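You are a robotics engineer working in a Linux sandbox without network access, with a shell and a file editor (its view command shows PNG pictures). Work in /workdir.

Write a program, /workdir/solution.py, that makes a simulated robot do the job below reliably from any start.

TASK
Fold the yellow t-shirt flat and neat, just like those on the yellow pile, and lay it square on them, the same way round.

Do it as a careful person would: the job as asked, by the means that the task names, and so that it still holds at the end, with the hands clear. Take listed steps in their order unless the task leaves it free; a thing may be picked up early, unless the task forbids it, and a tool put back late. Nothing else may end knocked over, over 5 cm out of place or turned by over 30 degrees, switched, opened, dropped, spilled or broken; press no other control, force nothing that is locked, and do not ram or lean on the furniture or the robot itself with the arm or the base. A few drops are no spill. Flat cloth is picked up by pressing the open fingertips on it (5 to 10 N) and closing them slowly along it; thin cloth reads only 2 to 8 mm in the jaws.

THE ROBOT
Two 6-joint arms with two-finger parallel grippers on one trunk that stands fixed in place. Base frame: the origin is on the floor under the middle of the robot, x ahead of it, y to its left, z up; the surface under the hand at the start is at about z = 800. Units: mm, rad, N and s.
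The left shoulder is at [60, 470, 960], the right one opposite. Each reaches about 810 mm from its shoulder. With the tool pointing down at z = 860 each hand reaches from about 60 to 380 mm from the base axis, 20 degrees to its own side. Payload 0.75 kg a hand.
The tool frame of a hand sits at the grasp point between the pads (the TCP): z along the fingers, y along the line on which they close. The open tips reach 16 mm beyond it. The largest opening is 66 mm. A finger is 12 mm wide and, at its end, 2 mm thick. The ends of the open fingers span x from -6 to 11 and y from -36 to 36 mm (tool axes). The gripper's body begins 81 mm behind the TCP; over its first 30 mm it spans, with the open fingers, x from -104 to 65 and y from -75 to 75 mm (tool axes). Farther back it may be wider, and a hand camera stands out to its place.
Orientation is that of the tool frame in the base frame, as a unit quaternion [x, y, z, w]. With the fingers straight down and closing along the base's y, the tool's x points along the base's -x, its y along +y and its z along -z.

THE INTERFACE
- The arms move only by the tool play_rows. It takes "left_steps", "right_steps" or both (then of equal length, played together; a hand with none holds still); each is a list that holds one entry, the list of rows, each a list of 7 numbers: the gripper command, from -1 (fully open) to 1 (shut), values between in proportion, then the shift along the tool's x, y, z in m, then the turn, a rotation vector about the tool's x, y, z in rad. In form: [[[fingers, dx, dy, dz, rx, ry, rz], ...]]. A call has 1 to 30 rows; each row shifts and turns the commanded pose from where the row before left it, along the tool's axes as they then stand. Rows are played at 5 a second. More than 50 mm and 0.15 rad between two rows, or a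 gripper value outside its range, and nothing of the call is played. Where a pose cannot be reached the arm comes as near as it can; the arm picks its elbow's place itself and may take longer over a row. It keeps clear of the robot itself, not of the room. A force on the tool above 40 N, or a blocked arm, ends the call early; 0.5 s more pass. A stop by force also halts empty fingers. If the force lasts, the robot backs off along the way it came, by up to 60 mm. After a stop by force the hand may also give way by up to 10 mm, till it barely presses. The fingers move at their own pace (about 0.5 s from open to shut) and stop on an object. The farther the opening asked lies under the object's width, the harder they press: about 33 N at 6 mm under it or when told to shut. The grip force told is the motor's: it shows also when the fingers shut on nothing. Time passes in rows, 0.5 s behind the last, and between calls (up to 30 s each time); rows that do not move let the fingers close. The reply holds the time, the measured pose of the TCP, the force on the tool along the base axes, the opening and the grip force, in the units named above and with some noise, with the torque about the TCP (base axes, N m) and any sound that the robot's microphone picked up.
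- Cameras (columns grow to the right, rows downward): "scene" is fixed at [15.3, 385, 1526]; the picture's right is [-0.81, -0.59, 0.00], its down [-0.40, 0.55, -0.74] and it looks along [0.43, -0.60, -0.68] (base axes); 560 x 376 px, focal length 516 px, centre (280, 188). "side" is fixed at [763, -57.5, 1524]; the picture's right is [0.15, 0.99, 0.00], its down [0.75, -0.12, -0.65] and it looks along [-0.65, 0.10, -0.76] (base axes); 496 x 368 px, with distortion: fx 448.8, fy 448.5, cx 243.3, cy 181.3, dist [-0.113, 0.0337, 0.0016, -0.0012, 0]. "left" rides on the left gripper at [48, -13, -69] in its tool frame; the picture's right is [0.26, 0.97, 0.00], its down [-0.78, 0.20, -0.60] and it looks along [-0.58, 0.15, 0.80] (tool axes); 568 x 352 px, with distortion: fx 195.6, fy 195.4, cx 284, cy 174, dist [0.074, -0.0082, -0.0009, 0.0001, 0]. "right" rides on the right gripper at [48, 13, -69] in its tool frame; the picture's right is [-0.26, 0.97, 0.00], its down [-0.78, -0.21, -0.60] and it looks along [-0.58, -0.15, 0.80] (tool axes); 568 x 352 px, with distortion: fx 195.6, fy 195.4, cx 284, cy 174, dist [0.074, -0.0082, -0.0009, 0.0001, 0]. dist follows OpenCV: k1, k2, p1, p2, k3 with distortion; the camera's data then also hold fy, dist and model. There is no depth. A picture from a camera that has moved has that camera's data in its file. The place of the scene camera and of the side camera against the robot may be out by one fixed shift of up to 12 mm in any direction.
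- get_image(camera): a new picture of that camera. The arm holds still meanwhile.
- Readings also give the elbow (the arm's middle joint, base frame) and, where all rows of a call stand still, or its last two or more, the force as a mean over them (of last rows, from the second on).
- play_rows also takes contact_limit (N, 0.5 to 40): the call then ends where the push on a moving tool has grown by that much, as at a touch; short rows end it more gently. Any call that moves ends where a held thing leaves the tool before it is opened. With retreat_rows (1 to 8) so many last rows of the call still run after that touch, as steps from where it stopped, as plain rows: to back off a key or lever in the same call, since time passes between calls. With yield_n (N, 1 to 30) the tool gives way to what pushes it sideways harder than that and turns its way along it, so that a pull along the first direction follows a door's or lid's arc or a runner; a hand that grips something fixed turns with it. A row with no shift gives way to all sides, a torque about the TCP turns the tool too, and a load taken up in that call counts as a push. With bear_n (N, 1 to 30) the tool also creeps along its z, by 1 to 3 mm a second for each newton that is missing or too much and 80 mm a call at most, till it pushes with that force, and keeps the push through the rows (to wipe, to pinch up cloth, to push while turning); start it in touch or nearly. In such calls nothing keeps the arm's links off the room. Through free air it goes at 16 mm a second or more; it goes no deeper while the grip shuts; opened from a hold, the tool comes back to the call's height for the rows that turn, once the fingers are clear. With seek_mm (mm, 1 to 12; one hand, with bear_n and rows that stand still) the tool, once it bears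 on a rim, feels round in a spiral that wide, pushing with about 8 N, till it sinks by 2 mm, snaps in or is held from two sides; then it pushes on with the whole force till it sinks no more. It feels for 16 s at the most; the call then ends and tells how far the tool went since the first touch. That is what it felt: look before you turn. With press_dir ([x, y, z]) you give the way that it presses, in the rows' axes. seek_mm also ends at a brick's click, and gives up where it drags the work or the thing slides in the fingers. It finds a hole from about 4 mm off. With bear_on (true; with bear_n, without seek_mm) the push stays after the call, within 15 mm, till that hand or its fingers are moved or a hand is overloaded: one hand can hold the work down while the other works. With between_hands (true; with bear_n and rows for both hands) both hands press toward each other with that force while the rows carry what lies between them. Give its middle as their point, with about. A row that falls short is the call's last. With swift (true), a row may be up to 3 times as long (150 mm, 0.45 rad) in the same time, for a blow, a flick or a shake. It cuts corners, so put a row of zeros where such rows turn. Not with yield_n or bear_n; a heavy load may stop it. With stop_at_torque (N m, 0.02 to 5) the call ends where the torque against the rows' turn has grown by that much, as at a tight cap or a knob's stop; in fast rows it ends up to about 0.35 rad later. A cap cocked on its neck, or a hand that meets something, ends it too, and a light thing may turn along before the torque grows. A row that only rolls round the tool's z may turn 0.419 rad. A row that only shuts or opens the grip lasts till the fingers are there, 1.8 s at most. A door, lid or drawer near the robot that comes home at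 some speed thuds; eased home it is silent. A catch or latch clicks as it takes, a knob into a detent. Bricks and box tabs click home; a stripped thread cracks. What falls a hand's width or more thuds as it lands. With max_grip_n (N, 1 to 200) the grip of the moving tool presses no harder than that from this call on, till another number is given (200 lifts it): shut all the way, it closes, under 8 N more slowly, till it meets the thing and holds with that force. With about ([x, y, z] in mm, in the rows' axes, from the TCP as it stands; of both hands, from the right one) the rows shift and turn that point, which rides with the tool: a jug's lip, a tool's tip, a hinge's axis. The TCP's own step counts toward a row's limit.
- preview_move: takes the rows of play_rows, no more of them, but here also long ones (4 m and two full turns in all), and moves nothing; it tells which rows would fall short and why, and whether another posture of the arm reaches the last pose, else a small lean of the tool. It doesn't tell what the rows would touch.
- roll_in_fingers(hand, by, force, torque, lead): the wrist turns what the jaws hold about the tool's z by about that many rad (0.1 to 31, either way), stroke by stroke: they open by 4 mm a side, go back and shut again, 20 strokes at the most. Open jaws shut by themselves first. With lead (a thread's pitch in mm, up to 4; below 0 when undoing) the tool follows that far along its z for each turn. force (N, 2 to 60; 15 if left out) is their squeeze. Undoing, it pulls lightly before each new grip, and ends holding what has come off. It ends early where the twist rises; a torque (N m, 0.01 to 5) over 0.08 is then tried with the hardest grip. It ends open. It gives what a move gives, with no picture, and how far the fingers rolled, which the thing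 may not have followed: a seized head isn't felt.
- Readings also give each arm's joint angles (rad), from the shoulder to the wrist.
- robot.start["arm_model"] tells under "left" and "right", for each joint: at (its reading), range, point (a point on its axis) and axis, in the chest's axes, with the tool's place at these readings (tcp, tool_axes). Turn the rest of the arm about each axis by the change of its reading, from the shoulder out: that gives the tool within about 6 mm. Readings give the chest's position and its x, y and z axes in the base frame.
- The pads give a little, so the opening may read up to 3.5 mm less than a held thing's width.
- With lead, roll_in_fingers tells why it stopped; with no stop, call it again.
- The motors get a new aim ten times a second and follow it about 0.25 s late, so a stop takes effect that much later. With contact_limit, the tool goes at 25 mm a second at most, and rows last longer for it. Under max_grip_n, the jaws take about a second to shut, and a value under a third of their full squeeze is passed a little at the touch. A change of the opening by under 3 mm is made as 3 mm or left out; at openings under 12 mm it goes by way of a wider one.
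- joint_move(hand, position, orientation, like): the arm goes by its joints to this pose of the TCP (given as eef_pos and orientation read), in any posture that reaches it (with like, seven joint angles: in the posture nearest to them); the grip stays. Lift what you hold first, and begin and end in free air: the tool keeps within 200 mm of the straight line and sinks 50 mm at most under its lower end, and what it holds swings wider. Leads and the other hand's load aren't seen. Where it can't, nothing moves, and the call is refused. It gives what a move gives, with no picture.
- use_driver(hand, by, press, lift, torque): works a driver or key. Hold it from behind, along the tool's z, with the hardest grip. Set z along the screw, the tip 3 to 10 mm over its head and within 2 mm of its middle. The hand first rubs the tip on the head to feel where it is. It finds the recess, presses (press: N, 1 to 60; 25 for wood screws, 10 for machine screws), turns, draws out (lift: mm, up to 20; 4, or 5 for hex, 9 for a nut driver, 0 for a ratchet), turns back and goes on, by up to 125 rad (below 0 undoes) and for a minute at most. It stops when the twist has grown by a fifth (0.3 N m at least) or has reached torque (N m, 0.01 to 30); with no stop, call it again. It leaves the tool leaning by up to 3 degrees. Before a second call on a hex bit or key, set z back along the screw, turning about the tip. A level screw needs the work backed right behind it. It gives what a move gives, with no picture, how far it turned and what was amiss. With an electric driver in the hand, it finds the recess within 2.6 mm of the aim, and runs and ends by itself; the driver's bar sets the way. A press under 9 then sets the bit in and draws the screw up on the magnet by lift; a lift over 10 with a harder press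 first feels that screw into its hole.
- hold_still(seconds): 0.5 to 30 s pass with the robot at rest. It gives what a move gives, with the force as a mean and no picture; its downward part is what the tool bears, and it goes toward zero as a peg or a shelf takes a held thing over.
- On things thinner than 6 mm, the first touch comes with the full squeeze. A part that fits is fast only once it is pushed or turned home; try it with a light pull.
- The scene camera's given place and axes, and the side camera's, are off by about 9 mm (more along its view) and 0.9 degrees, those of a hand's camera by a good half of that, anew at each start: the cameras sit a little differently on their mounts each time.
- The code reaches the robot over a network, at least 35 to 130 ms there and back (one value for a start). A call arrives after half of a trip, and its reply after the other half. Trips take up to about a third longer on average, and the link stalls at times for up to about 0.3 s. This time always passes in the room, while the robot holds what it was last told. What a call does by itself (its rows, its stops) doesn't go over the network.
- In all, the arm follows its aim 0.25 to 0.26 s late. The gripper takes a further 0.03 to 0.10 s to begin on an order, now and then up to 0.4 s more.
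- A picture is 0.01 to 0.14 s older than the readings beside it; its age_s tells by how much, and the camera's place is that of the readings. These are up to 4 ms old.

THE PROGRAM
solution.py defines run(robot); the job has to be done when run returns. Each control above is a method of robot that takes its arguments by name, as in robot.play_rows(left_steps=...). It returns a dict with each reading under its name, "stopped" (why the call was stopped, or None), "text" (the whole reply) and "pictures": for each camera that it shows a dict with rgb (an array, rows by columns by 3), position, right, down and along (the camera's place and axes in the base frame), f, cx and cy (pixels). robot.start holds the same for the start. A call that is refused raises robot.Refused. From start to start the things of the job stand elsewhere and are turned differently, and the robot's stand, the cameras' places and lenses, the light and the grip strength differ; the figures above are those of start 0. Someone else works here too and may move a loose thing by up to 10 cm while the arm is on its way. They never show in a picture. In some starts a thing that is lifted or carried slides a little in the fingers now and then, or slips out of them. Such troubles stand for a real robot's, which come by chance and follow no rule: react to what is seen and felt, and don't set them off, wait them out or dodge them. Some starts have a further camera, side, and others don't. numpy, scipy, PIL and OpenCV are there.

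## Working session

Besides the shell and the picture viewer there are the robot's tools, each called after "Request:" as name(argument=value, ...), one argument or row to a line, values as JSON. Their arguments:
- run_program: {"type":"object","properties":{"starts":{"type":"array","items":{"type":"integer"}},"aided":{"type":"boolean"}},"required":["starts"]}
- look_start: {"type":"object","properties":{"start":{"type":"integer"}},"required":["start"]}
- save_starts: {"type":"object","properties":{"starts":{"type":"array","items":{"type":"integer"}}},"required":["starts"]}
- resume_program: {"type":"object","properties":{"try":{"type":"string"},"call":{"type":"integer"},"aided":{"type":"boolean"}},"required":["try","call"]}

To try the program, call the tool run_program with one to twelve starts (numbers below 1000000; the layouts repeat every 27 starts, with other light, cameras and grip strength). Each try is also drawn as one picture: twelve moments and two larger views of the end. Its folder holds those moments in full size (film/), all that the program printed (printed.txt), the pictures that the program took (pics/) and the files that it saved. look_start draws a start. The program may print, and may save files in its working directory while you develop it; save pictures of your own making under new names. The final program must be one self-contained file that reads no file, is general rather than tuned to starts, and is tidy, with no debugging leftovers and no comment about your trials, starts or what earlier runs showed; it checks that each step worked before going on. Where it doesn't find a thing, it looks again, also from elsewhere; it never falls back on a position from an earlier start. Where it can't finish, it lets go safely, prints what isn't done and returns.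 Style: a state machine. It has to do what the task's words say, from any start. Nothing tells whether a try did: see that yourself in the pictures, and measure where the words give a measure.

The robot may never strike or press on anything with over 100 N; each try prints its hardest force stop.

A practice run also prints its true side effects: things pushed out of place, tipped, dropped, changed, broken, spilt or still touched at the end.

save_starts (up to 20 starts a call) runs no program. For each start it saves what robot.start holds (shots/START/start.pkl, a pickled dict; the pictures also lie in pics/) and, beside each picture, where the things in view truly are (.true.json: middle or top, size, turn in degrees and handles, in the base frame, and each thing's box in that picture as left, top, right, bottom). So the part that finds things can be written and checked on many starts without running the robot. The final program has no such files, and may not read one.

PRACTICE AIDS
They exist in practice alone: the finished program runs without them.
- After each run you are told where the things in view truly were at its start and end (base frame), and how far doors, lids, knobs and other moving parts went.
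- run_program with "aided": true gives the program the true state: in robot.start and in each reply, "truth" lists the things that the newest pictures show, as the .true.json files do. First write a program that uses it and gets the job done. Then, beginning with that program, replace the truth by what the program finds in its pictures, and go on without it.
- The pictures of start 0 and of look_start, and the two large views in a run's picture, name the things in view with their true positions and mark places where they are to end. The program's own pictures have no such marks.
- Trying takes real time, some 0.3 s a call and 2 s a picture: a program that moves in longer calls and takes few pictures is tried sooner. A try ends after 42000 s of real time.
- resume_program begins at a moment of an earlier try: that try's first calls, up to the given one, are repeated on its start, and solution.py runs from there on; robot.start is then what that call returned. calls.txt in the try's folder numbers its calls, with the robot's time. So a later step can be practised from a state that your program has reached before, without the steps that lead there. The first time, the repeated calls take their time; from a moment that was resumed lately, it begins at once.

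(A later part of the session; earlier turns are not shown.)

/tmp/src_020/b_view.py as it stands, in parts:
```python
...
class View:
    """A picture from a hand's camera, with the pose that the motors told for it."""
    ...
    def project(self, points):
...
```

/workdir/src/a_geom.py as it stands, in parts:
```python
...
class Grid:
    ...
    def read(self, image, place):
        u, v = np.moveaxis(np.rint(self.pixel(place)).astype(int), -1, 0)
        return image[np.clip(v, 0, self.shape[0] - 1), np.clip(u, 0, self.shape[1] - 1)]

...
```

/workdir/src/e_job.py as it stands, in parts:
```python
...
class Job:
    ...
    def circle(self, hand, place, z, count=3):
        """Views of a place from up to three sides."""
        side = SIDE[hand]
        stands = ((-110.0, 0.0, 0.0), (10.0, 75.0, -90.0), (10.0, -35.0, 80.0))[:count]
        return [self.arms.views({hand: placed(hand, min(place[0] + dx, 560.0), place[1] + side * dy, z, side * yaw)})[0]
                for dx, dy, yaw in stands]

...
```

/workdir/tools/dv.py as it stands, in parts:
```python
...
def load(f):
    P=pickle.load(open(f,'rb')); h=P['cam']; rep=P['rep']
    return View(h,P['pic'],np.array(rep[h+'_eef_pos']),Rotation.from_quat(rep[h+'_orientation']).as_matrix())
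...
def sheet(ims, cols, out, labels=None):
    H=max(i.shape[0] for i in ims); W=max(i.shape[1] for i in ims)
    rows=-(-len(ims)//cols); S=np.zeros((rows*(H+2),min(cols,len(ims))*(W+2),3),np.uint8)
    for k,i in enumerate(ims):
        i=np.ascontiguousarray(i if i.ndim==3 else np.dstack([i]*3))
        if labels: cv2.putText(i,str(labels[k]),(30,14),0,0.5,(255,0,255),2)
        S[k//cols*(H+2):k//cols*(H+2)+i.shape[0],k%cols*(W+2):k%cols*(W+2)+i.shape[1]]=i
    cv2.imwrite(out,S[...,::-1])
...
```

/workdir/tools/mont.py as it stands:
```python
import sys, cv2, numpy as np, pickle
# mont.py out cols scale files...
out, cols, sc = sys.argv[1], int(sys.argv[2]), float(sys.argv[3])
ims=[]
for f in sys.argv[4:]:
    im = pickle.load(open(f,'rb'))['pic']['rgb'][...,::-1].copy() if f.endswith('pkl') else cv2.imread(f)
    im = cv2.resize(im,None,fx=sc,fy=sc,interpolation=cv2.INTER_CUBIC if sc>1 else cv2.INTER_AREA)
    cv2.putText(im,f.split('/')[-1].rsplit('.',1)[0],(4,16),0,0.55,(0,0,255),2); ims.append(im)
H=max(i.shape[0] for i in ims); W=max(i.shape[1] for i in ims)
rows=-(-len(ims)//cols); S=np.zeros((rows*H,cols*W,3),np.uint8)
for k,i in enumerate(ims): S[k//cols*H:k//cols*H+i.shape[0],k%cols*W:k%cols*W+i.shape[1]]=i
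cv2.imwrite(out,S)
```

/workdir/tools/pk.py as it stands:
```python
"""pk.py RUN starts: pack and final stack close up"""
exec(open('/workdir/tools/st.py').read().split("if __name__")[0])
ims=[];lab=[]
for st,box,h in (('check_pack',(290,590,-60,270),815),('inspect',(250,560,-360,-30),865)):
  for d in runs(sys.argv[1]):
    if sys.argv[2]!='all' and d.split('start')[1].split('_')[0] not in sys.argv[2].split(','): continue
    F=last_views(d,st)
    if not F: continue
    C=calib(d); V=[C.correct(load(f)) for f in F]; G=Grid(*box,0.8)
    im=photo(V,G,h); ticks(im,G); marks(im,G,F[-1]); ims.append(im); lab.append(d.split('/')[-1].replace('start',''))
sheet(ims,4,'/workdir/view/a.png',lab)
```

View /workdir/view/a.png

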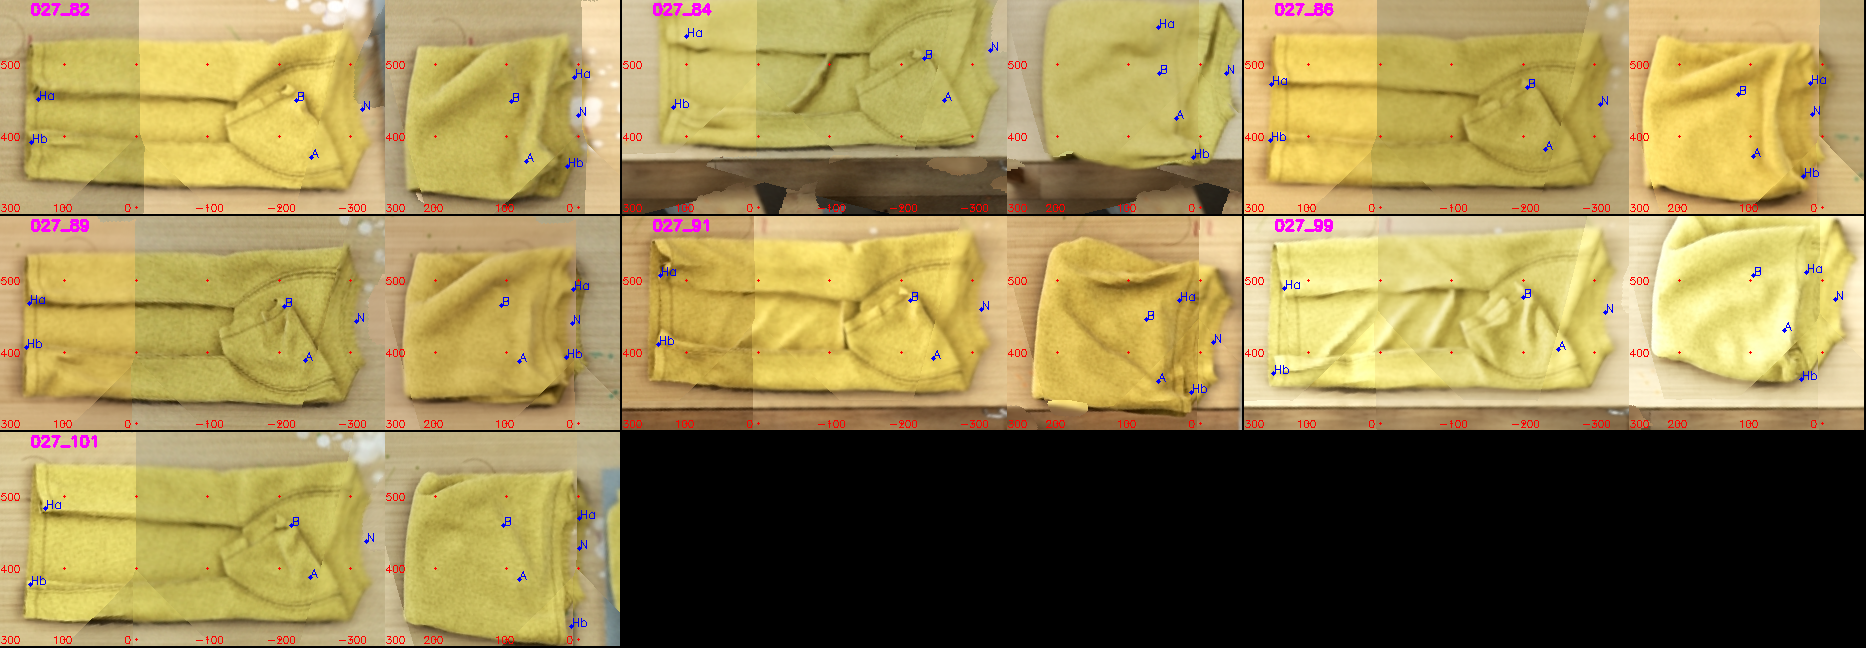

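```bash
cd /workdir && export OMP_NUM_THREADS=1; python3 tools/pk.py 027 82,86; cp view/a.png view/b.png; for s in 82 86; do awk '/^== stack/{f=1} /^== put_back|^== clear/{if(f){print; getline; print; getline; print; exit}} f' runs/027_start$s/log.txt | cut -c1-250; done; python3 tools/mont.py view/a.png 5 0.8 runs/027_start82/k*stack* runs/027_start86/k*stack*
```

```text
== stack call 198 t 280.0
   truth [[357, 15, 823], [482, 5, 809], [364, 73, 807], [448, 93, 817]] neck [429.0, 0.0, 802.0] top 852.0 corners [[317, 232, 808], [309, 22, 808], [530, 12, 811], [521, 219, 808]]
   board truth [384.0, -177.0, 804.0] 1.0 top [385.0, -170.0, 840.0] -88.0 seen (array([ 392. , -174.4]), 2)
  #199 rows=7 t=282.2 dt=2.2 wall=5126
      l [328, 45, 849, -90, 8, 0] err=[ 2.1 -1.7  4. ] F=[-0.1 -1.4  1.3] open=58.8   
  #200 rows=3 t=283.4 dt=1.2 wall=5156
      l [327, 48, 796, -90, 8, 0] err=[ 4.  -3.7  8.4] F=[-1.8  2.  17.2] open=58.8   
  #201 rows=10 t=286.0 dt=2.6 wall=5242
      l [363, 48, 792, -90, 21, 0] err=[ 2.3 -7.8 15.1] F=[-3.2  0.9 13. ] open=8.5   
  #202 rows=7 t=288.0 dt=2.0 wall=5330
      l [335, 48, 816, -90, 46, 0] err=[ 3.6 -0.5 -1. ] F=[ 1.4 -3.  -0.9] open=7.8   
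  #206 rows=6 t=290.0 dt=2.0 wall=5404
      l [335, 48, 816, -90, 46, 0] err=[ 3.1 -0.3 -0.5] F=[ 0.8 -2.8 -1.7] open=7.8
      r [515, 17, 854, 0, 24, 8] err=[-0.6  0.4  5.9] F=[-5.3 -5.3 -0.4] open=62.9   
  #207 rows=3 t=291.2 dt=1.2 wall=5442
      l [335, 48, 816, -90, 46, 0] err=[ 3.3  0.1 -0.1] F=[1.1 0.  0.2] open=7.8
      r [513, 15, 801, 0, 24, 8] err=[-0.1  2.9  8.4] F=[-0.5 -1.4  6.6] open=63.2   
  #208 rows=10 t=293.8 dt=2.6 wall=5553
      l [335, 48, 816, -90, 46, 0] err=[ 2.9  0.4 -0.7] F=[1.2 0.4 0.1] open=7.8
      r [512, 52, 796, 0, 24, 21] err=[ 4.3  2.9 14.2] F=[ 1.8 -0.5  8.1] open=7.1   
  #212 rows=8 t=296.4 dt=2.6 wall=5670
      l [334, 107, 950, -45, 57, -9] err=[ 1.2 -1.  -2.3] F=[ 2.8 -2.2 -1.1] open=7.5
      r [505, 79, 950, -9, 20, 33] err=[-2.2  1.   2.7] F=[-1.  -0.6 -1.9] open=6.5   
  #216 rows=21 t=301.3 dt=4.9 wall=5903
      l [267, -81, 1081, -91, -1, -62] err=[ 1.  -0.3  0.6] F=[-2.9  1.6 -1.2] open=7.5
      r [263, -254, 1081, -91, -3, 0] err=[-0.5 -1.6 -0.2] F=[1.3 3.4 1.1] open=6.5   
  #218 rows=21 t=306.2 dt=4.9 wall=6095
      l [471, -86, 875, -10, -1, -62] err=[ 1.6 -2.2  3.1] F=[-5.2  2.8  0.8] open=7.1
      r [467, -259, 886, -91, -33, 1] err=[-0.1  3.   1.7] F=[-6.2 -1.3 -1.4] open=6.5   
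  #220 rows=8 t=308.5 dt=2.3 wall=6171
      l [498, 13, 953, -10, -1, -62] err=[ 2.3 -1.1 -1.4] F=[ 3.8 -2.1 -0.7] open=24.1
      r [523, -260, 980, -91, 0, 0] err=[-0.2  0.1  2.1] F=[4.8 2.3 2.3] open=30.6   
== inspect call 220 t 308.5
   truth [[492, -97, 852], [508, -215, 863], [416, -114, 862], [373, -171, 855]] neck [494.0, -183.0, 859.0] top 891.0 corners [[273, -248, 869], [505, -270, 851], [489, -71, 880], [289, -46, 851]]
   board truth [384.0, -177.0, 804.0] 1.0 top [385.0, -170.0, 840.0] -88.0 seen (array([ 392. , -174.4]), 2)
  #221 rows=14 t=311.9 dt=3.4 wall=6184
      l [298, 440, 1100, 0, 0, 0] err=[ 4.9 -1.2 -2.2] F=[ 3.3 -0.9  1.4] open=66.0
      r [282, -174, 1150, 0, 0, 0] err=[-0.5 -1.4  1.5] F=[ 0.1  0.5 -1.3] open=66.0   
  #223 rows=8 t=314.1 dt=2.2 wall=6195
      r [402, -249, 1150, 90, 0, 0] err=[-1.2 -2.6  1.8] F=[-4.8 -1.8 -4.3] open=66.0   
  #225 rows=13 t=317.4 dt=3.3 wall=6209
      r [402, -139, 1150, -80, 7, 7] err=[-0.2 -0.6  3.7] F=[-4.5 -2.9 -3.7] open=66.0   
   inspect 21 [-38.4   5.7] 0.077 Box(centre=array([ 394.3, -166.9]), along=array([ 1., -0.]), length=np.float64(237.3352271533579), width=np.float64(216.2097944624669)) Box(centre=array([ 400.8, -157.5]), along=array([ 1., -0.]), length=np.float64(2
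== put_back call 226 t 317.4
   truth [[492, -97, 852], [508, -215, 863], [416, -114, 862], [373, -171, 855]] neck [494.0, -183.0, 859.0] top 891.0 corners [[273, -248, 869], [505, -270, 851], [489, -71, 880], [289, -46, 851]]
   board truth [384.0, -177.0, 804.0] 1.0 top [385.0, -170.0, 840.0] -88.0 seen (array([ 392. , -174.4]), 2)
== stack call 151 t 212.4
   truth [[343, 26, 813], [474, 15, 817], [371, 95, 805], [458, 118, 816]] neck [429.0, 12.0, 802.0] top 847.0 corners [[319, 26, 830], [523, 13, 807], [530, 234, 817], [329, 251, 819]]
   board truth [392.0, -170.0, 804.0] 5.0 top [392.0, -163.0, 840.0] -84.0 seen (array([ 392. , -173.3]), 4)
  #152 rows=7 t=214.6 dt=2.2 wall=3787
      l [324, 46, 849, -92, 8, 0] err=[ 0.1 -2.1  5.3] F=[ 0.8 -0.3  1.1] open=60.0   
  #153 rows=3 t=215.8 dt=1.2 wall=3804
      l [322, 49, 796, -92, 8, 0] err=[ 1.5 -3.   8.2] F=[-1.5  2.1 16.7] open=60.0   
  #154 rows=10 t=218.4 dt=2.6 wall=3896
      l [359, 47, 792, -92, 21, -1] err=[ 0.5 -6.8 13.2] F=[-1.8 -1.   8.3] open=7.6   
  #155 rows=7 t=220.4 dt=2.0 wall=3963
      l [331, 49, 816, -92, 46, -2] err=[1.  0.3 1.8] F=[ 1.4 -3.7 -2.4] open=7.0   
  #159 rows=6 t=222.5 dt=2.1 wall=4041
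      l [331, 49, 816, -92, 46, -2] err=[0.7 0.8 1.9] F=[ 1.2 -3.2 -2.2] open=7.0
      r [502, 10, 853, -2, 18, 7] err=[-0.5  1.2  4.4] F=[-5.8 -6.6 -0.5] open=63.0   
  #160 rows=3 t=223.7 dt=1.2 wall=4093
      l [331, 49, 816, -92, 46, -2] err=[0.  1.1 2. ] F=[0.6 0.1 0.9] open=7.0
      r [500, 8, 800, -2, 18, 7] err=[0.9 2.5 8.3] F=[0.4 1.4 1.7] open=63.0   
  #161 rows=10 t=226.2 dt=2.5 wall=4241
      l [331, 49, 816, -92, 46, -2] err=[-0.3  1.1  1.7] F=[0.5 1.2 0.5] open=7.0
      r [499, 42, 786, -2, 19, 20] err=[ 5.1  4.5 16. ] F=[ 2.3  1.5 12. ] open=8.2   
  #165 rows=8 t=229.0 dt=2.8 wall=4392
      l [332, 105, 950, -47, 57, -11] err=[-1.   0.   1.2] F=[ 1.6 -4.  -1. ] open=7.0
      r [495, 75, 950, -11, 18, 30] err=[-0.5  1.   4.2] F=[-5.7 -5.7 -1.4] open=6.8   
  #169 rows=20 t=233.7 dt=4.7 wall=4658
      l [252, -103, 1091, -84, 6, -62] err=[-0.3  2.   2.7] F=[-1.2  3.7 -0.5] open=6.8
      r [268, -268, 1091, -84, -3, 0] err=[-0.7  1.1  2.5] F=[1.5 2.5 1.1] open=6.6   
  #171 rows=21 t=238.7 dt=5.0 wall=4825
      l [465, -82, 877, -3, 6, -62] err=[-0.4  0.9  4.4] F=[-4.8  3.7  2. ] open=6.8
      r [481, -246, 888, -84, -31, -2] err=[-0.8  2.9  3.8] F=[-7.1 -3.7 -1.3] open=6.6   
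  #173 rows=8 t=241.0 dt=2.3 wall=4899
      l [479, 19, 955, -3, 6, -62] err=[0.3 0.9 2.6] F=[ 3.9 -1.7 -0.5] open=23.8
      r [537, -241, 982, -84, 0, 0] err=[1.3 1.6 5.7] F=[7.1 3.7 1.9] open=29.6   
== inspect call 173 t 241.0
   truth [[487, -71, 861], [521, -196, 860], [404, -115, 868], [366, -166, 857]] neck [496.0, -175.0, 867.0] top 890.0 corners [[274, -54, 858], [292, -264, 856], [521, -250, 861], [480, -34, 862]]
   board truth [392.0, -170.0, 804.0] 5.0 top [392.0, -163.0, 840.0] -84.0 seen (array([ 392. , -173.3]), 4)
  #174 rows=14 t=244.4 dt=3.4 wall=4911
      l [292, 440, 1100, 0, 0, 0] err=[ 0.4  3.2 -2.5] F=[-0.2 -0.5 -1.8] open=66.0
      r [282, -173, 1150, 0, 0, 0] err=[ 1.  -0.2  2.4] F=[-0.4 -0.7 -1.5] open=66.0   
  #176 rows=8 t=246.6 dt=2.2 wall=4921
      r [402, -248, 1150, 90, 0, 0] err=[-0.4  0.2  4.3] F=[-5.5 -2.4 -4.2] open=66.0   
  #178 rows=13 t=249.8 dt=3.2 wall=4935
      r [402, -138, 1150, -80, 7, 7] err=[0.3 0.9 5.6] F=[-2.3 -2.9 -1.1] open=66.0   
   inspect 29 [-40.4  -0.8] 0.071 Box(centre=array([ 390.1, -168.5]), along=array([1. , 0.1]), length=np.float64(232.83870225299222), width=np.float64(213.33597414755457)) Box(centre=array([ 391.9, -158.5]), along=array([1. , 0.2]), length=np.float64
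== clear_pile call 179 t 249.8
   truth [[487, -71, 861], [521, -196, 860], [404, -115, 868], [366, -166, 857]] neck [496.0, -175.0, 867.0] top 890.0 corners [[274, -54, 858], [292, -264, 856], [521, -250, 861], [480, -34, 862]]
   board truth [392.0, -170.0, 804.0] 5.0 top [392.0, -164.0, 840.0] -84.0 seen (array([ 392. , -173.3]), 4)
```

View /workdir/view/b.png

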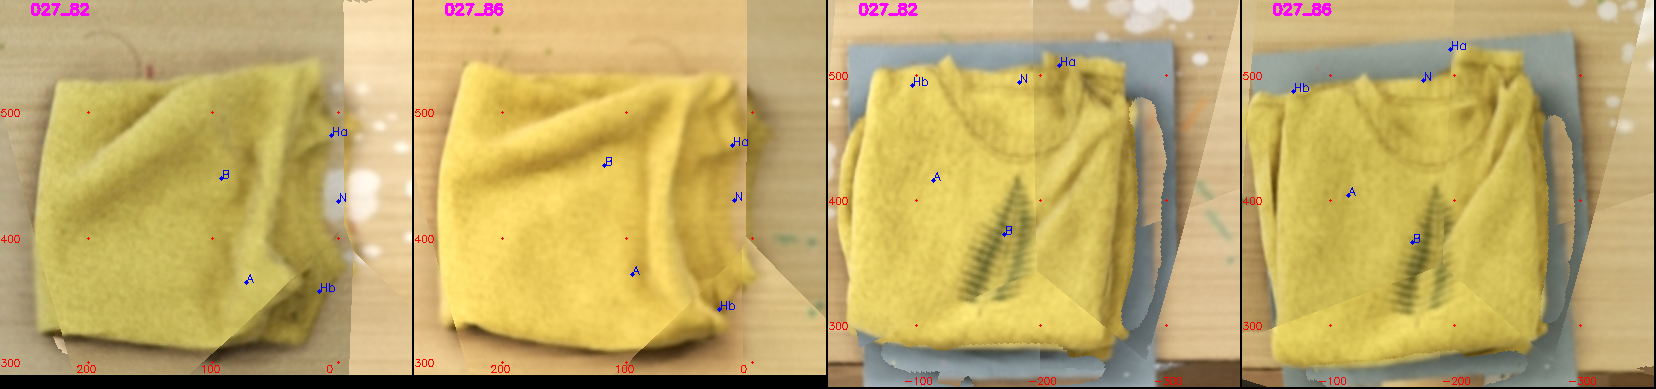

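View /workdir/view/a.png

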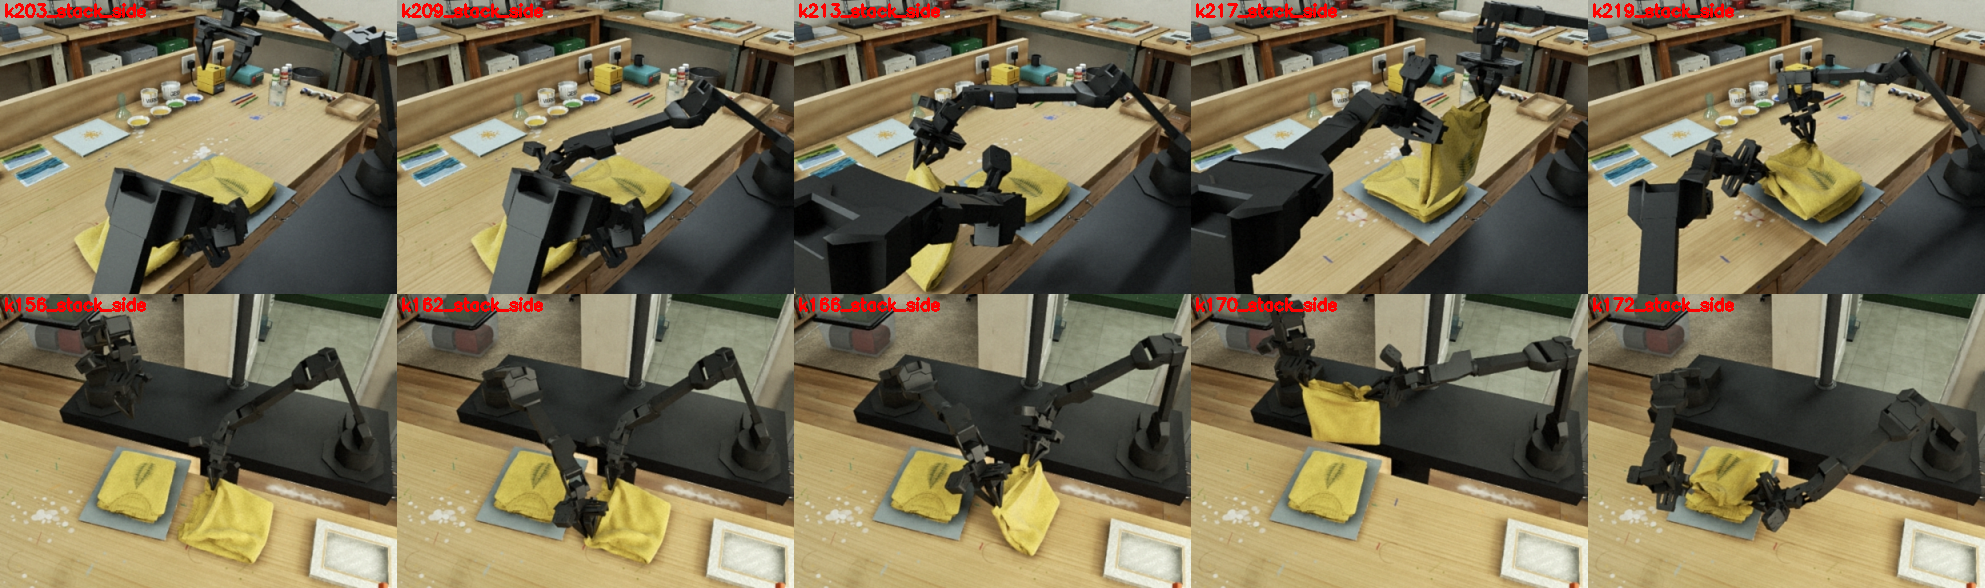

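```bash
cd /workdir && cat > tools/pr.py <<'EOF'
import re,glob,sys,numpy as np
rows=[]
for d in sorted(sum([glob.glob(f'/workdir/runs/{r}_start*') for r in sys.argv[1:]],[])):
    T=open(d+'/log.txt').read()
    for b in T.split('== '):
        st=b.split(' ')[0]
        if st in('fetch_pile','put_back'): continue
        calls=re.split(r'\n  #',b)[1:]
        for h,sh in (('l',(60,470)),('r',(60,-470))):
            S=[]
            for c in calls:
                m=re.search(r'\n\s+'+h+r' (\[.*?\]) err=\[(.*?)\] F=\[(.*?)\] open=(\S+)',c)
                S.append(m and (np.array(eval(m.group(1))),np.array(m.group(2).split(),float),np.array(m.group(3).split(),float),float(m.group(4)),'stopped' in c))
            for a,p,q in zip(S,S[1:],S[2:]):
                if a and p and q and a[0][2]>830 and p[0][2]<806 and p[3]>40 and q[3]<40:
                    rows.append((st,h,d[-3:].strip('t'),round(np.hypot(*(p[0][:2]-sh))),a[1][2],p[0][2],p[1][2],p[2][2],q[0][2],q[1][2],q[2][2],q[3],q[4]))
rows.sort(key=lambda r:r[3])
for r in rows: print('%-10s %s %3s r=%d free %5.1f | z %d err %5.1f F %5.1f | z %d err %5.1f F %5.1f open %4.1f %s'%(*r[:-1],'STOP'*r[-1]))
EOF
python3 tools/pr.py 027 | awk 'NR%2==0 || /stack/'
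```

```text
fold_near  r  86 r=386 free   6.7 | z 792 err   6.4 F   2.6 | z 784 err  13.4 F  18.0 open  3.2 
lay_flat   r  82 r=390 free   5.6 | z 792 err   9.9 F  13.0 | z 792 err   9.8 F  16.1 open  3.4 
lay_flat   r 101 r=397 free   4.7 | z 792 err   9.1 F   9.8 | z 792 err   9.3 F  12.1 open  3.5 
cross      l  82 r=410 free   3.8 | z 792 err   9.1 F  11.1 | z 792 err   9.3 F  14.0 open  3.4 
pick_up    r  94 r=414 free   3.8 | z 792 err   7.8 F   9.5 | z 792 err   8.4 F  10.6 open  6.5 
lay_flat   r  99 r=426 free   6.6 | z 792 err  10.3 F  18.6 | z 792 err  10.7 F  14.8 open  3.4 
fold_near  r  99 r=436 free   3.8 | z 792 err  10.3 F  13.1 | z 792 err  10.9 F  14.1 open  4.2 
pick_up    r 101 r=440 free   4.4 | z 792 err   9.9 F  10.2 | z 792 err  10.3 F  11.7 open  3.8 
fold_near  l 101 r=442 free   3.0 | z 792 err  10.2 F  12.3 | z 792 err  10.7 F  13.6 open  3.2 
lay_flat   r  84 r=450 free   6.1 | z 792 err  10.0 F  11.1 | z 792 err  10.8 F  11.3 open  3.1 
cross      l  99 r=450 free   2.5 | z 792 err   9.7 F   9.1 | z 792 err  10.2 F   9.4 open  4.2 
fold_near  l  82 r=452 free   5.1 | z 792 err   8.6 F   5.6 | z 792 err   9.1 F   9.9 open  3.4 
cross      l  89 r=456 free   7.2 | z 792 err  10.7 F   8.2 | z 792 err  10.9 F  10.1 open  3.6 
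cross      l  86 r=460 free   5.9 | z 792 err   8.9 F   9.2 | z 792 err   9.6 F  10.3 open  2.8 
lay_flat   l 101 r=476 free   2.2 | z 792 err  10.2 F  13.0 | z 792 err  10.7 F  13.9 open  3.5 
lay_flat   r  84 r=479 free   3.7 | z 792 err   9.9 F  13.5 | z 792 err  10.7 F  10.8 open  3.6 
stack      l 101 r=481 free   6.5 | z 796 err  11.1 F  17.9 | z 792 err  13.9 F   3.6 open 13.0 STOP
take_tail  r  82 r=489 free   3.5 | z 792 err   9.7 F  10.0 | z 792 err  10.2 F   8.3 open  2.4 
lay_flat   l  86 r=493 free   3.9 | z 792 err   9.1 F   9.8 | z 792 err   9.6 F  10.1 open  2.8 
stack      l 101 r=494 free   5.9 | z 796 err  10.9 F  15.7 | z 792 err  14.7 F   6.8 open 37.2 STOP
fold_near  l  91 r=495 free   5.6 | z 792 err  10.9 F  15.0 | z 792 err  11.2 F  11.3 open  3.4 
stack      l 101 r=496 free   0.3 | z 796 err  10.9 F  17.5 | z 792 err  15.1 F   6.5 open 30.0 STOP
stack      l  86 r=496 free   5.3 | z 796 err   8.2 F  16.7 | z 792 err  13.2 F   8.3 open  7.6 
stack      l  82 r=499 free   4.0 | z 796 err   8.4 F  17.2 | z 792 err  15.1 F  13.0 open  8.5 
fold_near  l  99 r=500 free   7.8 | z 792 err   9.6 F   7.2 | z 792 err   9.9 F   7.0 open  3.8 
stack      l  89 r=503 free   6.7 | z 796 err   9.7 F   2.6 | z 784 err  20.6 F   3.5 open 30.9 STOP
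stack      l  91 r=504 free   2.8 | z 796 err   6.0 F   5.3 | z 788 err  13.4 F  10.6 open 15.3 STOP
fold_near  l  84 r=515 free   6.1 | z 792 err   9.9 F  10.7 | z 792 err  10.4 F   9.9 open  3.6 
stack      l  91 r=523 free   6.3 | z 796 err   6.8 F   4.4 | z 787 err  15.3 F   1.6 open 29.6 STOP
stack      l  99 r=531 free  11.7 | z 796 err   9.5 F   6.3 | z 792 err  11.7 F   2.3 open 12.9 STOP
pick_up    r  94 r=535 free   5.5 | z 792 err   7.8 F   6.6 | z 792 err   8.2 F   8.9 open  3.0 
take_tail  r  94 r=537 free   2.8 | z 792 err   8.4 F  14.2 | z 792 err   8.1 F   7.9 open  3.5 
fold_half  l  82 r=549 free   4.3 | z 794 err   6.7 F   9.1 | z 792 err   9.2 F  13.0 open  3.4 
fold_half  l  89 r=551 free   8.5 | z 794 err  10.4 F  15.2 | z 792 err  12.5 F  12.8 open  3.9 
stack      l  84 r=559 free   7.0 | z 796 err   6.5 F   1.1 | z 782 err  17.9 F  11.9 open 12.6 STOP
fold_half  l  86 r=559 free   6.3 | z 794 err   8.2 F  11.2 | z 792 err  11.0 F  12.7 open  4.0 
fold_half  l 101 r=565 free   4.9 | z 794 err   9.2 F  16.0 | z 792 err  11.4 F  14.1 open  4.8 
fold_half  l  99 r=570 free   4.6 | z 794 err   8.4 F   9.5 | z 792 err  10.5 F  13.4 open  2.7 
fold_half  l  91 r=573 free   1.8 | z 794 err  10.2 F  15.9 | z 792 err  12.7 F  14.3 open  2.6 
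cross      r  86 r=584 free  -1.0 | z 792 err   6.0 F  10.4 | z 792 err   6.0 F  12.2 open  4.2 
cross      r  94 r=586 free   2.3 | z 792 err   8.5 F  13.0 | z 792 err   9.1 F   7.0 open  4.3 
take_tail  l  94 r=590 free  15.0 | z 793 err   7.6 F   2.4 | z 785 err  15.3 F   9.1 open  3.2 
take_tail  l  94 r=594 free   5.5 | z 793 err   7.1 F   2.3 | z 785 err  15.0 F   7.6 open  3.2 
pick_up    r  82 r=604 free   6.6 | z 793 err  12.8 F  13.2 | z 793 err  13.3 F  14.3 open  8.2 
fold_half  l  84 r=609 free   8.1 | z 795 err   9.3 F  15.8 | z 793 err  10.2 F   8.6 open  5.0 
lay_flat   l  86 r=613 free   3.5 | z 794 err   7.7 F   9.0 | z 794 err   8.4 F   7.3 open  3.2 
take_tail  l  99 r=616 free   6.8 | z 795 err   9.5 F   9.9 | z 795 err  10.2 F   4.6 open  3.4 
take_tail  r  94 r=617 free   1.6 | z 794 err   5.5 F   3.3 | z 788 err  12.0 F   7.7 open  3.5 
lay_flat   l  89 r=620 free   6.6 | z 794 err  11.8 F  10.8 | z 794 err  12.2 F   7.5 open  3.3 
take_tail  l  89 r=627 free   8.4 | z 796 err  11.2 F   3.7 | z 790 err  17.0 F   9.8 open  3.6 
take_tail  r  89 r=636 free   6.3 | z 796 err   9.0 F   2.8 | z 789 err  15.6 F   9.4 open  3.9 
take_tail  l  86 r=639 free   7.3 | z 798 err   9.4 F   4.9 | z 793 err  13.4 F   7.0 open  3.4 
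pick_up    r  84 r=640 free  -0.1 | z 795 err  13.6 F   7.3 | z 795 err  12.7 F   9.2 open  3.4 
pick_up    l  94 r=641 free   2.0 | z 795 err   8.1 F  10.4 | z 795 err   8.0 F   4.4 open  2.4 
pick_up    r  99 r=642 free  -5.0 | z 795 err  16.1 F  10.4 | z 795 err  15.1 F  13.7 open  7.2 
lay_flat   r  82 r=646 free   7.2 | z 795 err  10.0 F   2.4 | z 787 err  17.7 F  11.9 open  3.4 
take_tail  l  82 r=650 free   2.2 | z 798 err   9.9 F   6.8 | z 798 err   9.7 F   6.1 open  3.1 
stack      r  86 r=650 free   4.4 | z 800 err   8.3 F   1.7 | z 786 err  16.0 F  12.0 open  8.2 
lay_flat   r  89 r=653 free   5.0 | z 796 err   6.8 F   8.8 | z 796 err   7.2 F  10.3 open  3.6 
lay_flat   r  86 r=662 free   6.7 | z 796 err   6.3 F   1.3 | z 787 err  13.0 F   6.4 open  3.2 
stack      r  82 r=664 free   5.9 | z 801 err   8.4 F   6.6 | z 796 err  14.2 F   8.1 open  7.1 
lay_flat   r  91 r=666 free   6.5 | z 796 err   9.2 F   4.7 | z 792 err  13.6 F  11.5 open  3.6 
lay_flat   l  91 r=675 free   4.7 | z 796 err   9.6 F   5.9 | z 796 err  10.0 F   5.1 open  2.3 
take_tail  l  84 r=683 free   8.1 | z 798 err  10.9 F   4.6 | z 794 err  15.5 F   6.9 open  4.2 
fold_half  r  86 r=688 free   2.1 | z 799 err   7.6 F   1.2 | z 790 err  13.4 F   9.2 open  4.8 
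fold_half  r  91 r=691 free  -1.8 | z 799 err  11.2 F   6.4 | z 799 err  11.0 F  11.1 open  3.1 
fold_half  r  99 r=694 free  -6.2 | z 799 err  13.7 F   4.9 | z 795 err  15.0 F  10.5 open  4.6 
pick_up    l  89 r=704 free -13.4 | z 798 err  13.0 F   7.1 | z 798 err  13.0 F  10.6 open  3.0 
pick_up    l  89 r=706 free   6.9 | z 798 err  11.6 F   4.3 | z 793 err  15.9 F   9.3 open  0.0 
take_tail  l 101 r=709 free   7.6 | z 799 err  12.9 F   7.4 | z 799 err  12.9 F   8.0 open  3.8 
```

```bash
cd /workdir && ls runs/027_start82 runs/027_start86 | grep "v.*stack"; cat > tools/lk.py <<'EOF'
import sys,glob,pickle,cv2,numpy as np
ims=[]
for pat in sys.argv[3:]:
  for f in sorted(glob.glob(pat)):
    im=pickle.load(open(f,'rb'))['pic']['rgb'][...,::-1].astype(np.uint8).copy(); s=float(sys.argv[2])
    im=cv2.resize(im,None,fx=s,fy=s,interpolation=cv2.INTER_CUBIC); cv2.putText(im,f.split('/')[-2][-2:]+' '+f.split('/')[-1][:-4],(4,16),0,.55,(0,0,255),2); ims.append(im)
n=int(sys.argv[1])
while len(ims)%n: ims.append(ims[0]*0)
cv2.imwrite('/workdir/view/a.png',np.vstack([np.hstack(ims[i:i+n]) for i in range(0,len(ims),n)]))
EOF
python3 tools/lk.py 3 1.1 "runs/027_start82/v*stack_right*" "runs/027_start86/v*stack_right*" "runs/027_start82/v*stack_left*" "runs/027_start86/v*stack_left*"
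```

```text
v061_stack_left.pkl
v062_stack_right.pkl
v063_stack_left.pkl
v064_stack_right.pkl
v065_stack_left.pkl
v066_stack_right.pkl
v048_stack_left.pkl
v049_stack_right.pkl
v050_stack_left.pkl
v051_stack_right.pkl
v052_stack_left.pkl
v053_stack_right.pkl
```

View /workdir/view/a.png

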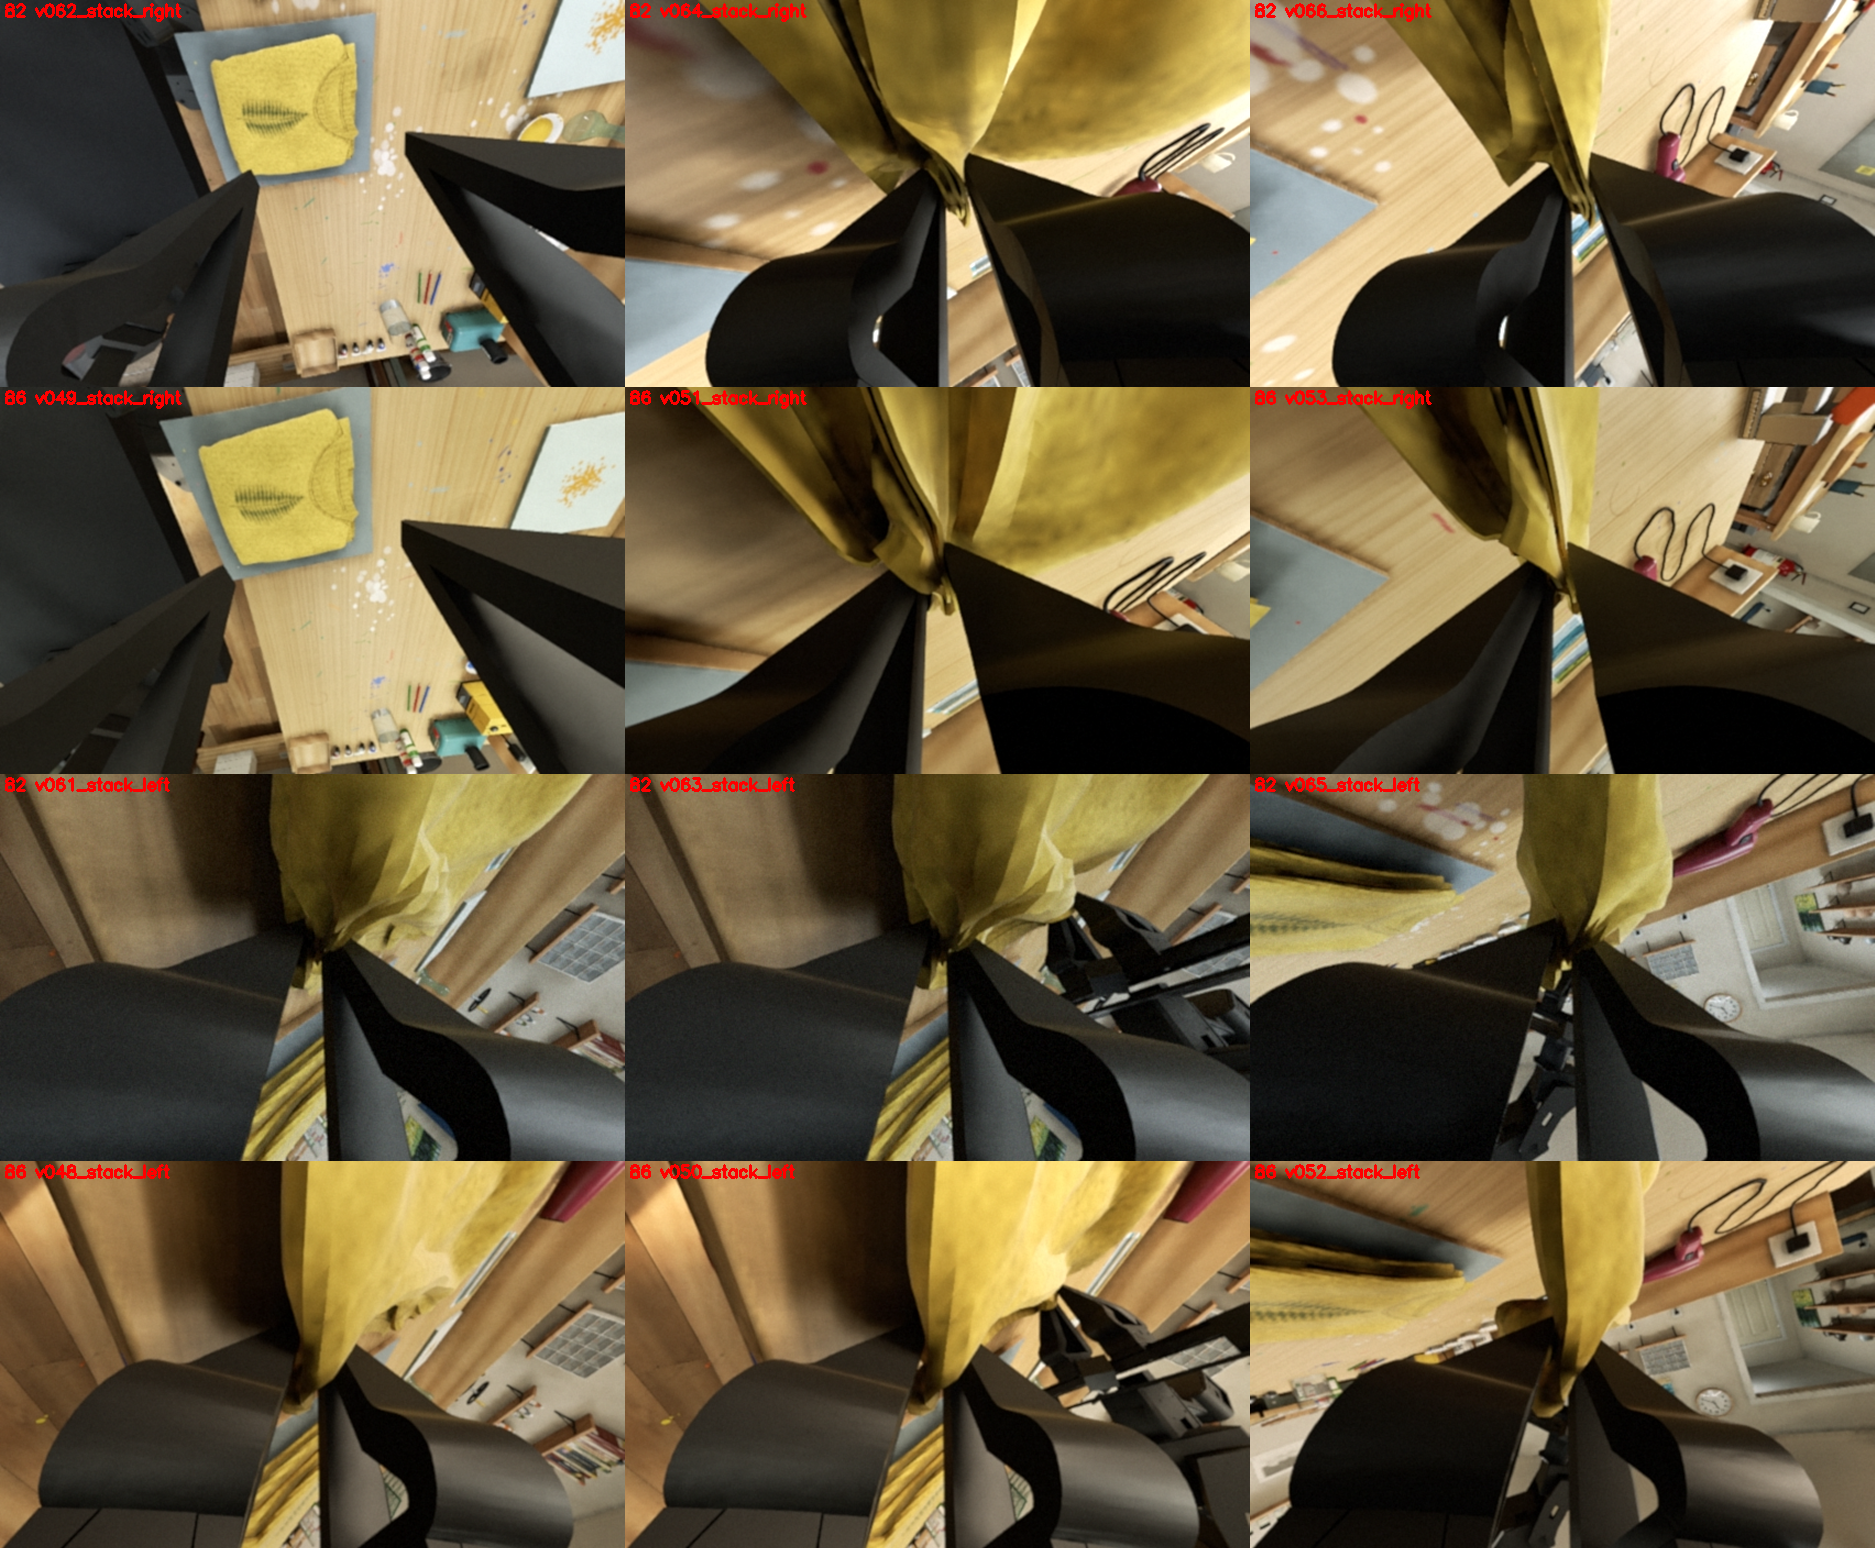

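```bash
cd /workdir && ls runs/027_start86/pics | tail -22 | tr '\n' ' '; cat runs/027_start86/pics/$(ls runs/027_start86/pics | grep side.json | tail -1); cat src/b_view.py | head -75; cat tools/st.py
```

```text
191_side.json 191_side.png 192_left.json 192_left.png 193_right.json 193_right.png 195_side.json 195_side.png 196_left.json 196_left.png 197_right.json 197_right.png 199_side.json 199_side.png 202_side.json 202_side.png 205_right.json 205_right.png 207_right.json 207_right.png 209_right.json 209_right.png {"position": [981.6, 219.8, 1734.7], "right": [-0.3227, 0.9465, 0.0], "down": [0.6789, 0.2315, -0.6967], "along": [-0.6595, -0.2249, -0.7173], "f": 450.4, "cx": 243.3, "cy": 181.3, "fy": 450.2, "dist": [-0.113, 0.0337, 0.0016, -0.0012, 0], "model": "radial", "age_s": 0.026}

# ---------------------------------------------------------------- cameras

class View:
    """A picture from a hand's camera, with the pose that the motors told for it."""

    def __init__(self, hand, picture, place, axes):
        self.hand, self.picture, self.tool = hand, picture, axes
        self.lines = joint_lines(hand, place, axes)
        self.told = np.array(picture['position'], float), np.column_stack([picture[k] for k in ('right', 'down', 'along')])
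        self.position, self.axes = self.told
        self.rgb = np.asarray(picture['rgb'], np.float32)

    def pose(self, errors):
        """The camera's pose under six joint offsets and the turn and shift of its mount."""
        position, rotation = displaced(self.lines, errors[:6], self.told[0] + self.tool @ errors[9:])
        return position, rotation @ turn(self.tool @ errors[6:9]) @ self.told[1]

    def project(self, points):
        x, y, z = np.moveaxis((points - self.position) @ self.axes, -1, 0)
        x, y = x / np.maximum(z, 1e-3), y / np.maximum(z, 1e-3)
        seen = (z > 1) & (x * x + y * y < 3.2)
        r2 = np.minimum(x * x + y * y, 4.0)
        k1, k2, p1, p2, k3 = self.picture.get('dist', np.zeros(5))
        k = 1 + r2 * (k1 + r2 * (k2 + r2 * k3))
        x, y = x * k + 2 * p1 * x * y + p2 * (r2 + 2 * x * x), y * k + p1 * (r2 + 2 * y * y) + 2 * p2 * x * y
        u = self.picture['cx'] + self.picture['f'] * x
        v = self.picture['cy'] + self.picture.get('fy', self.picture['f']) * y
        return u, v, seen & (u >= 1) & (u <= self.rgb.shape[1] - 2) & (v >= 1) & (v <= self.rgb.shape[0] - 2)

    def flatten(self, image, grid, height=TABLE):
        """The image as it falls on a level plane, and where it does."""
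        u, v, seen = self.project(np.dstack([grid.places, np.full(grid.shape, height)]))
        u, v = (np.where(seen, w, -9).astype(np.float32) for w in (u, v))
        return cv2.remap(image.astype(np.float32), u, v, cv2.INTER_LINEAR), seen

    def rays(self, places, height=TABLE):
        return (np.column_stack([places, np.full(len(places), height)]) - self.position) @ self.axes


def landing(position, axes, rays, height=TABLE):
    rays = rays @ axes.T
    return position[:2] + rays[:, :2] * (height - position[2]) / rays[:, 2:]


class Calibration:
    """The offsets of each arm's joints and camera, found by making pictures of the bench agree."""

    SPREAD = np.array([1.0, 0.5, 0.5, 2.2, 1.8, 2.5, 0.35, 0.35, 0.35, 3.0, 3.0, 3.0])
    GRID = Grid(250, 830, -800, 480, 2.5)
    PATCH = 13

    def __init__(self):
        self.errors = {hand: np.zeros(12) for hand in HANDS}

    def correct(self, view):
        view.position, view.axes = view.pose(self.errors[view.hand])
        return view

    def true_pose(self, hand, place, axes):
        place, rotation = displaced(joint_lines(hand, place, axes), self.errors[hand][:6], place)
        return place, rotation @ axes

    def motor_pose(self, hand, place, axes):
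        place, rotation = displaced(joint_lines(hand, place, axes), -self.errors[hand][:6], place)
        return place, rotation @ axes

    def texture(self, view):
        """The bench's grain and marks seen from above, without cloth and fingers."""
        smooth = cv2.GaussianBlur(view.rgb, (0, 0), 1.5) + 2
        foreign = (smooth[..., 2] < 0.53 * smooth[..., 1]) | (smooth.max(-1) < 70)
        foreign = morph(morph(foreign, cv2.MORPH_OPEN, 3), cv2.MORPH_DILATE, 6)
        tone = np.log(view.rgb[..., 1] + 5) + np.log(view.rgb[..., 2] + 5)
        flat, seen = view.flatten(np.dstack([tone, foreign]), self.GRID)
"""st.py RUN state[,state] [res]: ortho photo of the last survey views made in these states"""
exec(open('/workdir/tools/dv.py').read())
def last_views(d,state,n=None):
    F=sorted(glob.glob(f'{d}/v*_{state}_*.pkl')); out=[]
    for f in F[::-1]:
        if out and abs(pickle.load(open(f,'rb'))['rep']['time_s']-pickle.load(open(out[-1],'rb'))['rep']['time_s'])>5: break
        out.append(f)
    return out[::-1]
def marks(im,G,f):
    for t in pickle.load(open(f,'rb'))['rep'].get('truth',[]):
        if t['name']=='yellow t-shirt':
            for p,n in zip(t['own_corners']+[t['neck']],['Hb','Ha','A','B','N']): dot(im,G,p,n)
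if __name__=='__main__':
    res=float(sys.argv[3]) if len(sys.argv)>3 else 2.; G=Grid(220,820,-400,380,res); ims=[]; lab=[]
    for state in sys.argv[2].split(','):
        for d in runs(sys.argv[1]):
            F=last_views(d,state)
            if not F: continue
            C=calib(d); V=[C.correct(load(f)) for f in F]; im=photo(V,G); ticks(im,G)
            for p in Sight(V,G).patches()[:1]: draw(im,G,p.outline)
            marks(im,G,F[-1]); ims.append(im); lab.append(d.split('/')[-1].replace('start','')+' '+state)
    sheet(ims,int(1600/G.shape[1]),'/workdir/view/a.png',lab)
```

```bash
cd /workdir && cat > tools/hang.py <<'EOF'
"""hang.py dirs...: side picture of the hanging pack, rectified onto the plane through both hands"""
exec(open('/workdir/tools/dv.py').read())
import json,re
ims=[];lab=[]
for d in sys.argv[1:]:
    T=open(d+'/log.txt').read().split('== stack')[-1]
    for m in re.finditer(r'#(\d+) rows.*?\n\s+l (\[.*?\]) err=\[(.*?)\].*?\n\s+r (\[.*?\]) err=\[(.*?)\]',T):
        l,r=(np.array(eval(m.group(i))[:3])+np.array(m.group(i+1).split(),float) for i in (2,4))
        if l[2]<1040 or eval(m.group(2))[0]>420 or l[1]>100: continue
        K=glob.glob(f'{d}/k{int(m.group(1))+1:03d}_stack_*.png')
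        if not K: continue
        im=cv2.imread(K[0]); cam=K[0].split('_')[-1][:-4]
        pic=json.load(open(sorted(glob.glob(f'{d}/pics/*_{cam}.json'))[-1]))
        v=View.__new__(View); v.picture=pic; v.position=np.array(pic['position']); v.axes=np.column_stack([pic[k] for k in('right','down','along')]); v.rgb=im
        a=(l-r)*(1,1,0); a/=np.linalg.norm(a); c=(l+r)/2
        S,Z=np.meshgrid(np.arange(180,-180,-.7),np.arange(70,-260,-.7)); P=c+S[...,None]*a+Z[...,None]*np.array([0,0,1.])
        u,w,_=v.project(P); o=cv2.remap(im,u.astype('f'),w.astype('f'),cv2.INTER_CUBIC)
        for s in range(-150,151,50):
            for z in range(-250,51,50): cv2.circle(o,(int((180-s)/.7),int((70-z)/.7)),2,(0,0,255),-1)
        for p in (l,r): cv2.circle(o,(int((180-(p-c)@a)/.7),int((70-(p-c)[2])/.7)),5,(255,0,0),2)
        ims.append(o); lab.append(d[-10:]); break
sheet(ims,4,'/workdir/view/a.png',lab)
EOF
python3 tools/hang.py runs/027_start82 runs/027_start86 runs/022_start{50,55,57,63,75,54,66,72}
```

```text
(no output)
```

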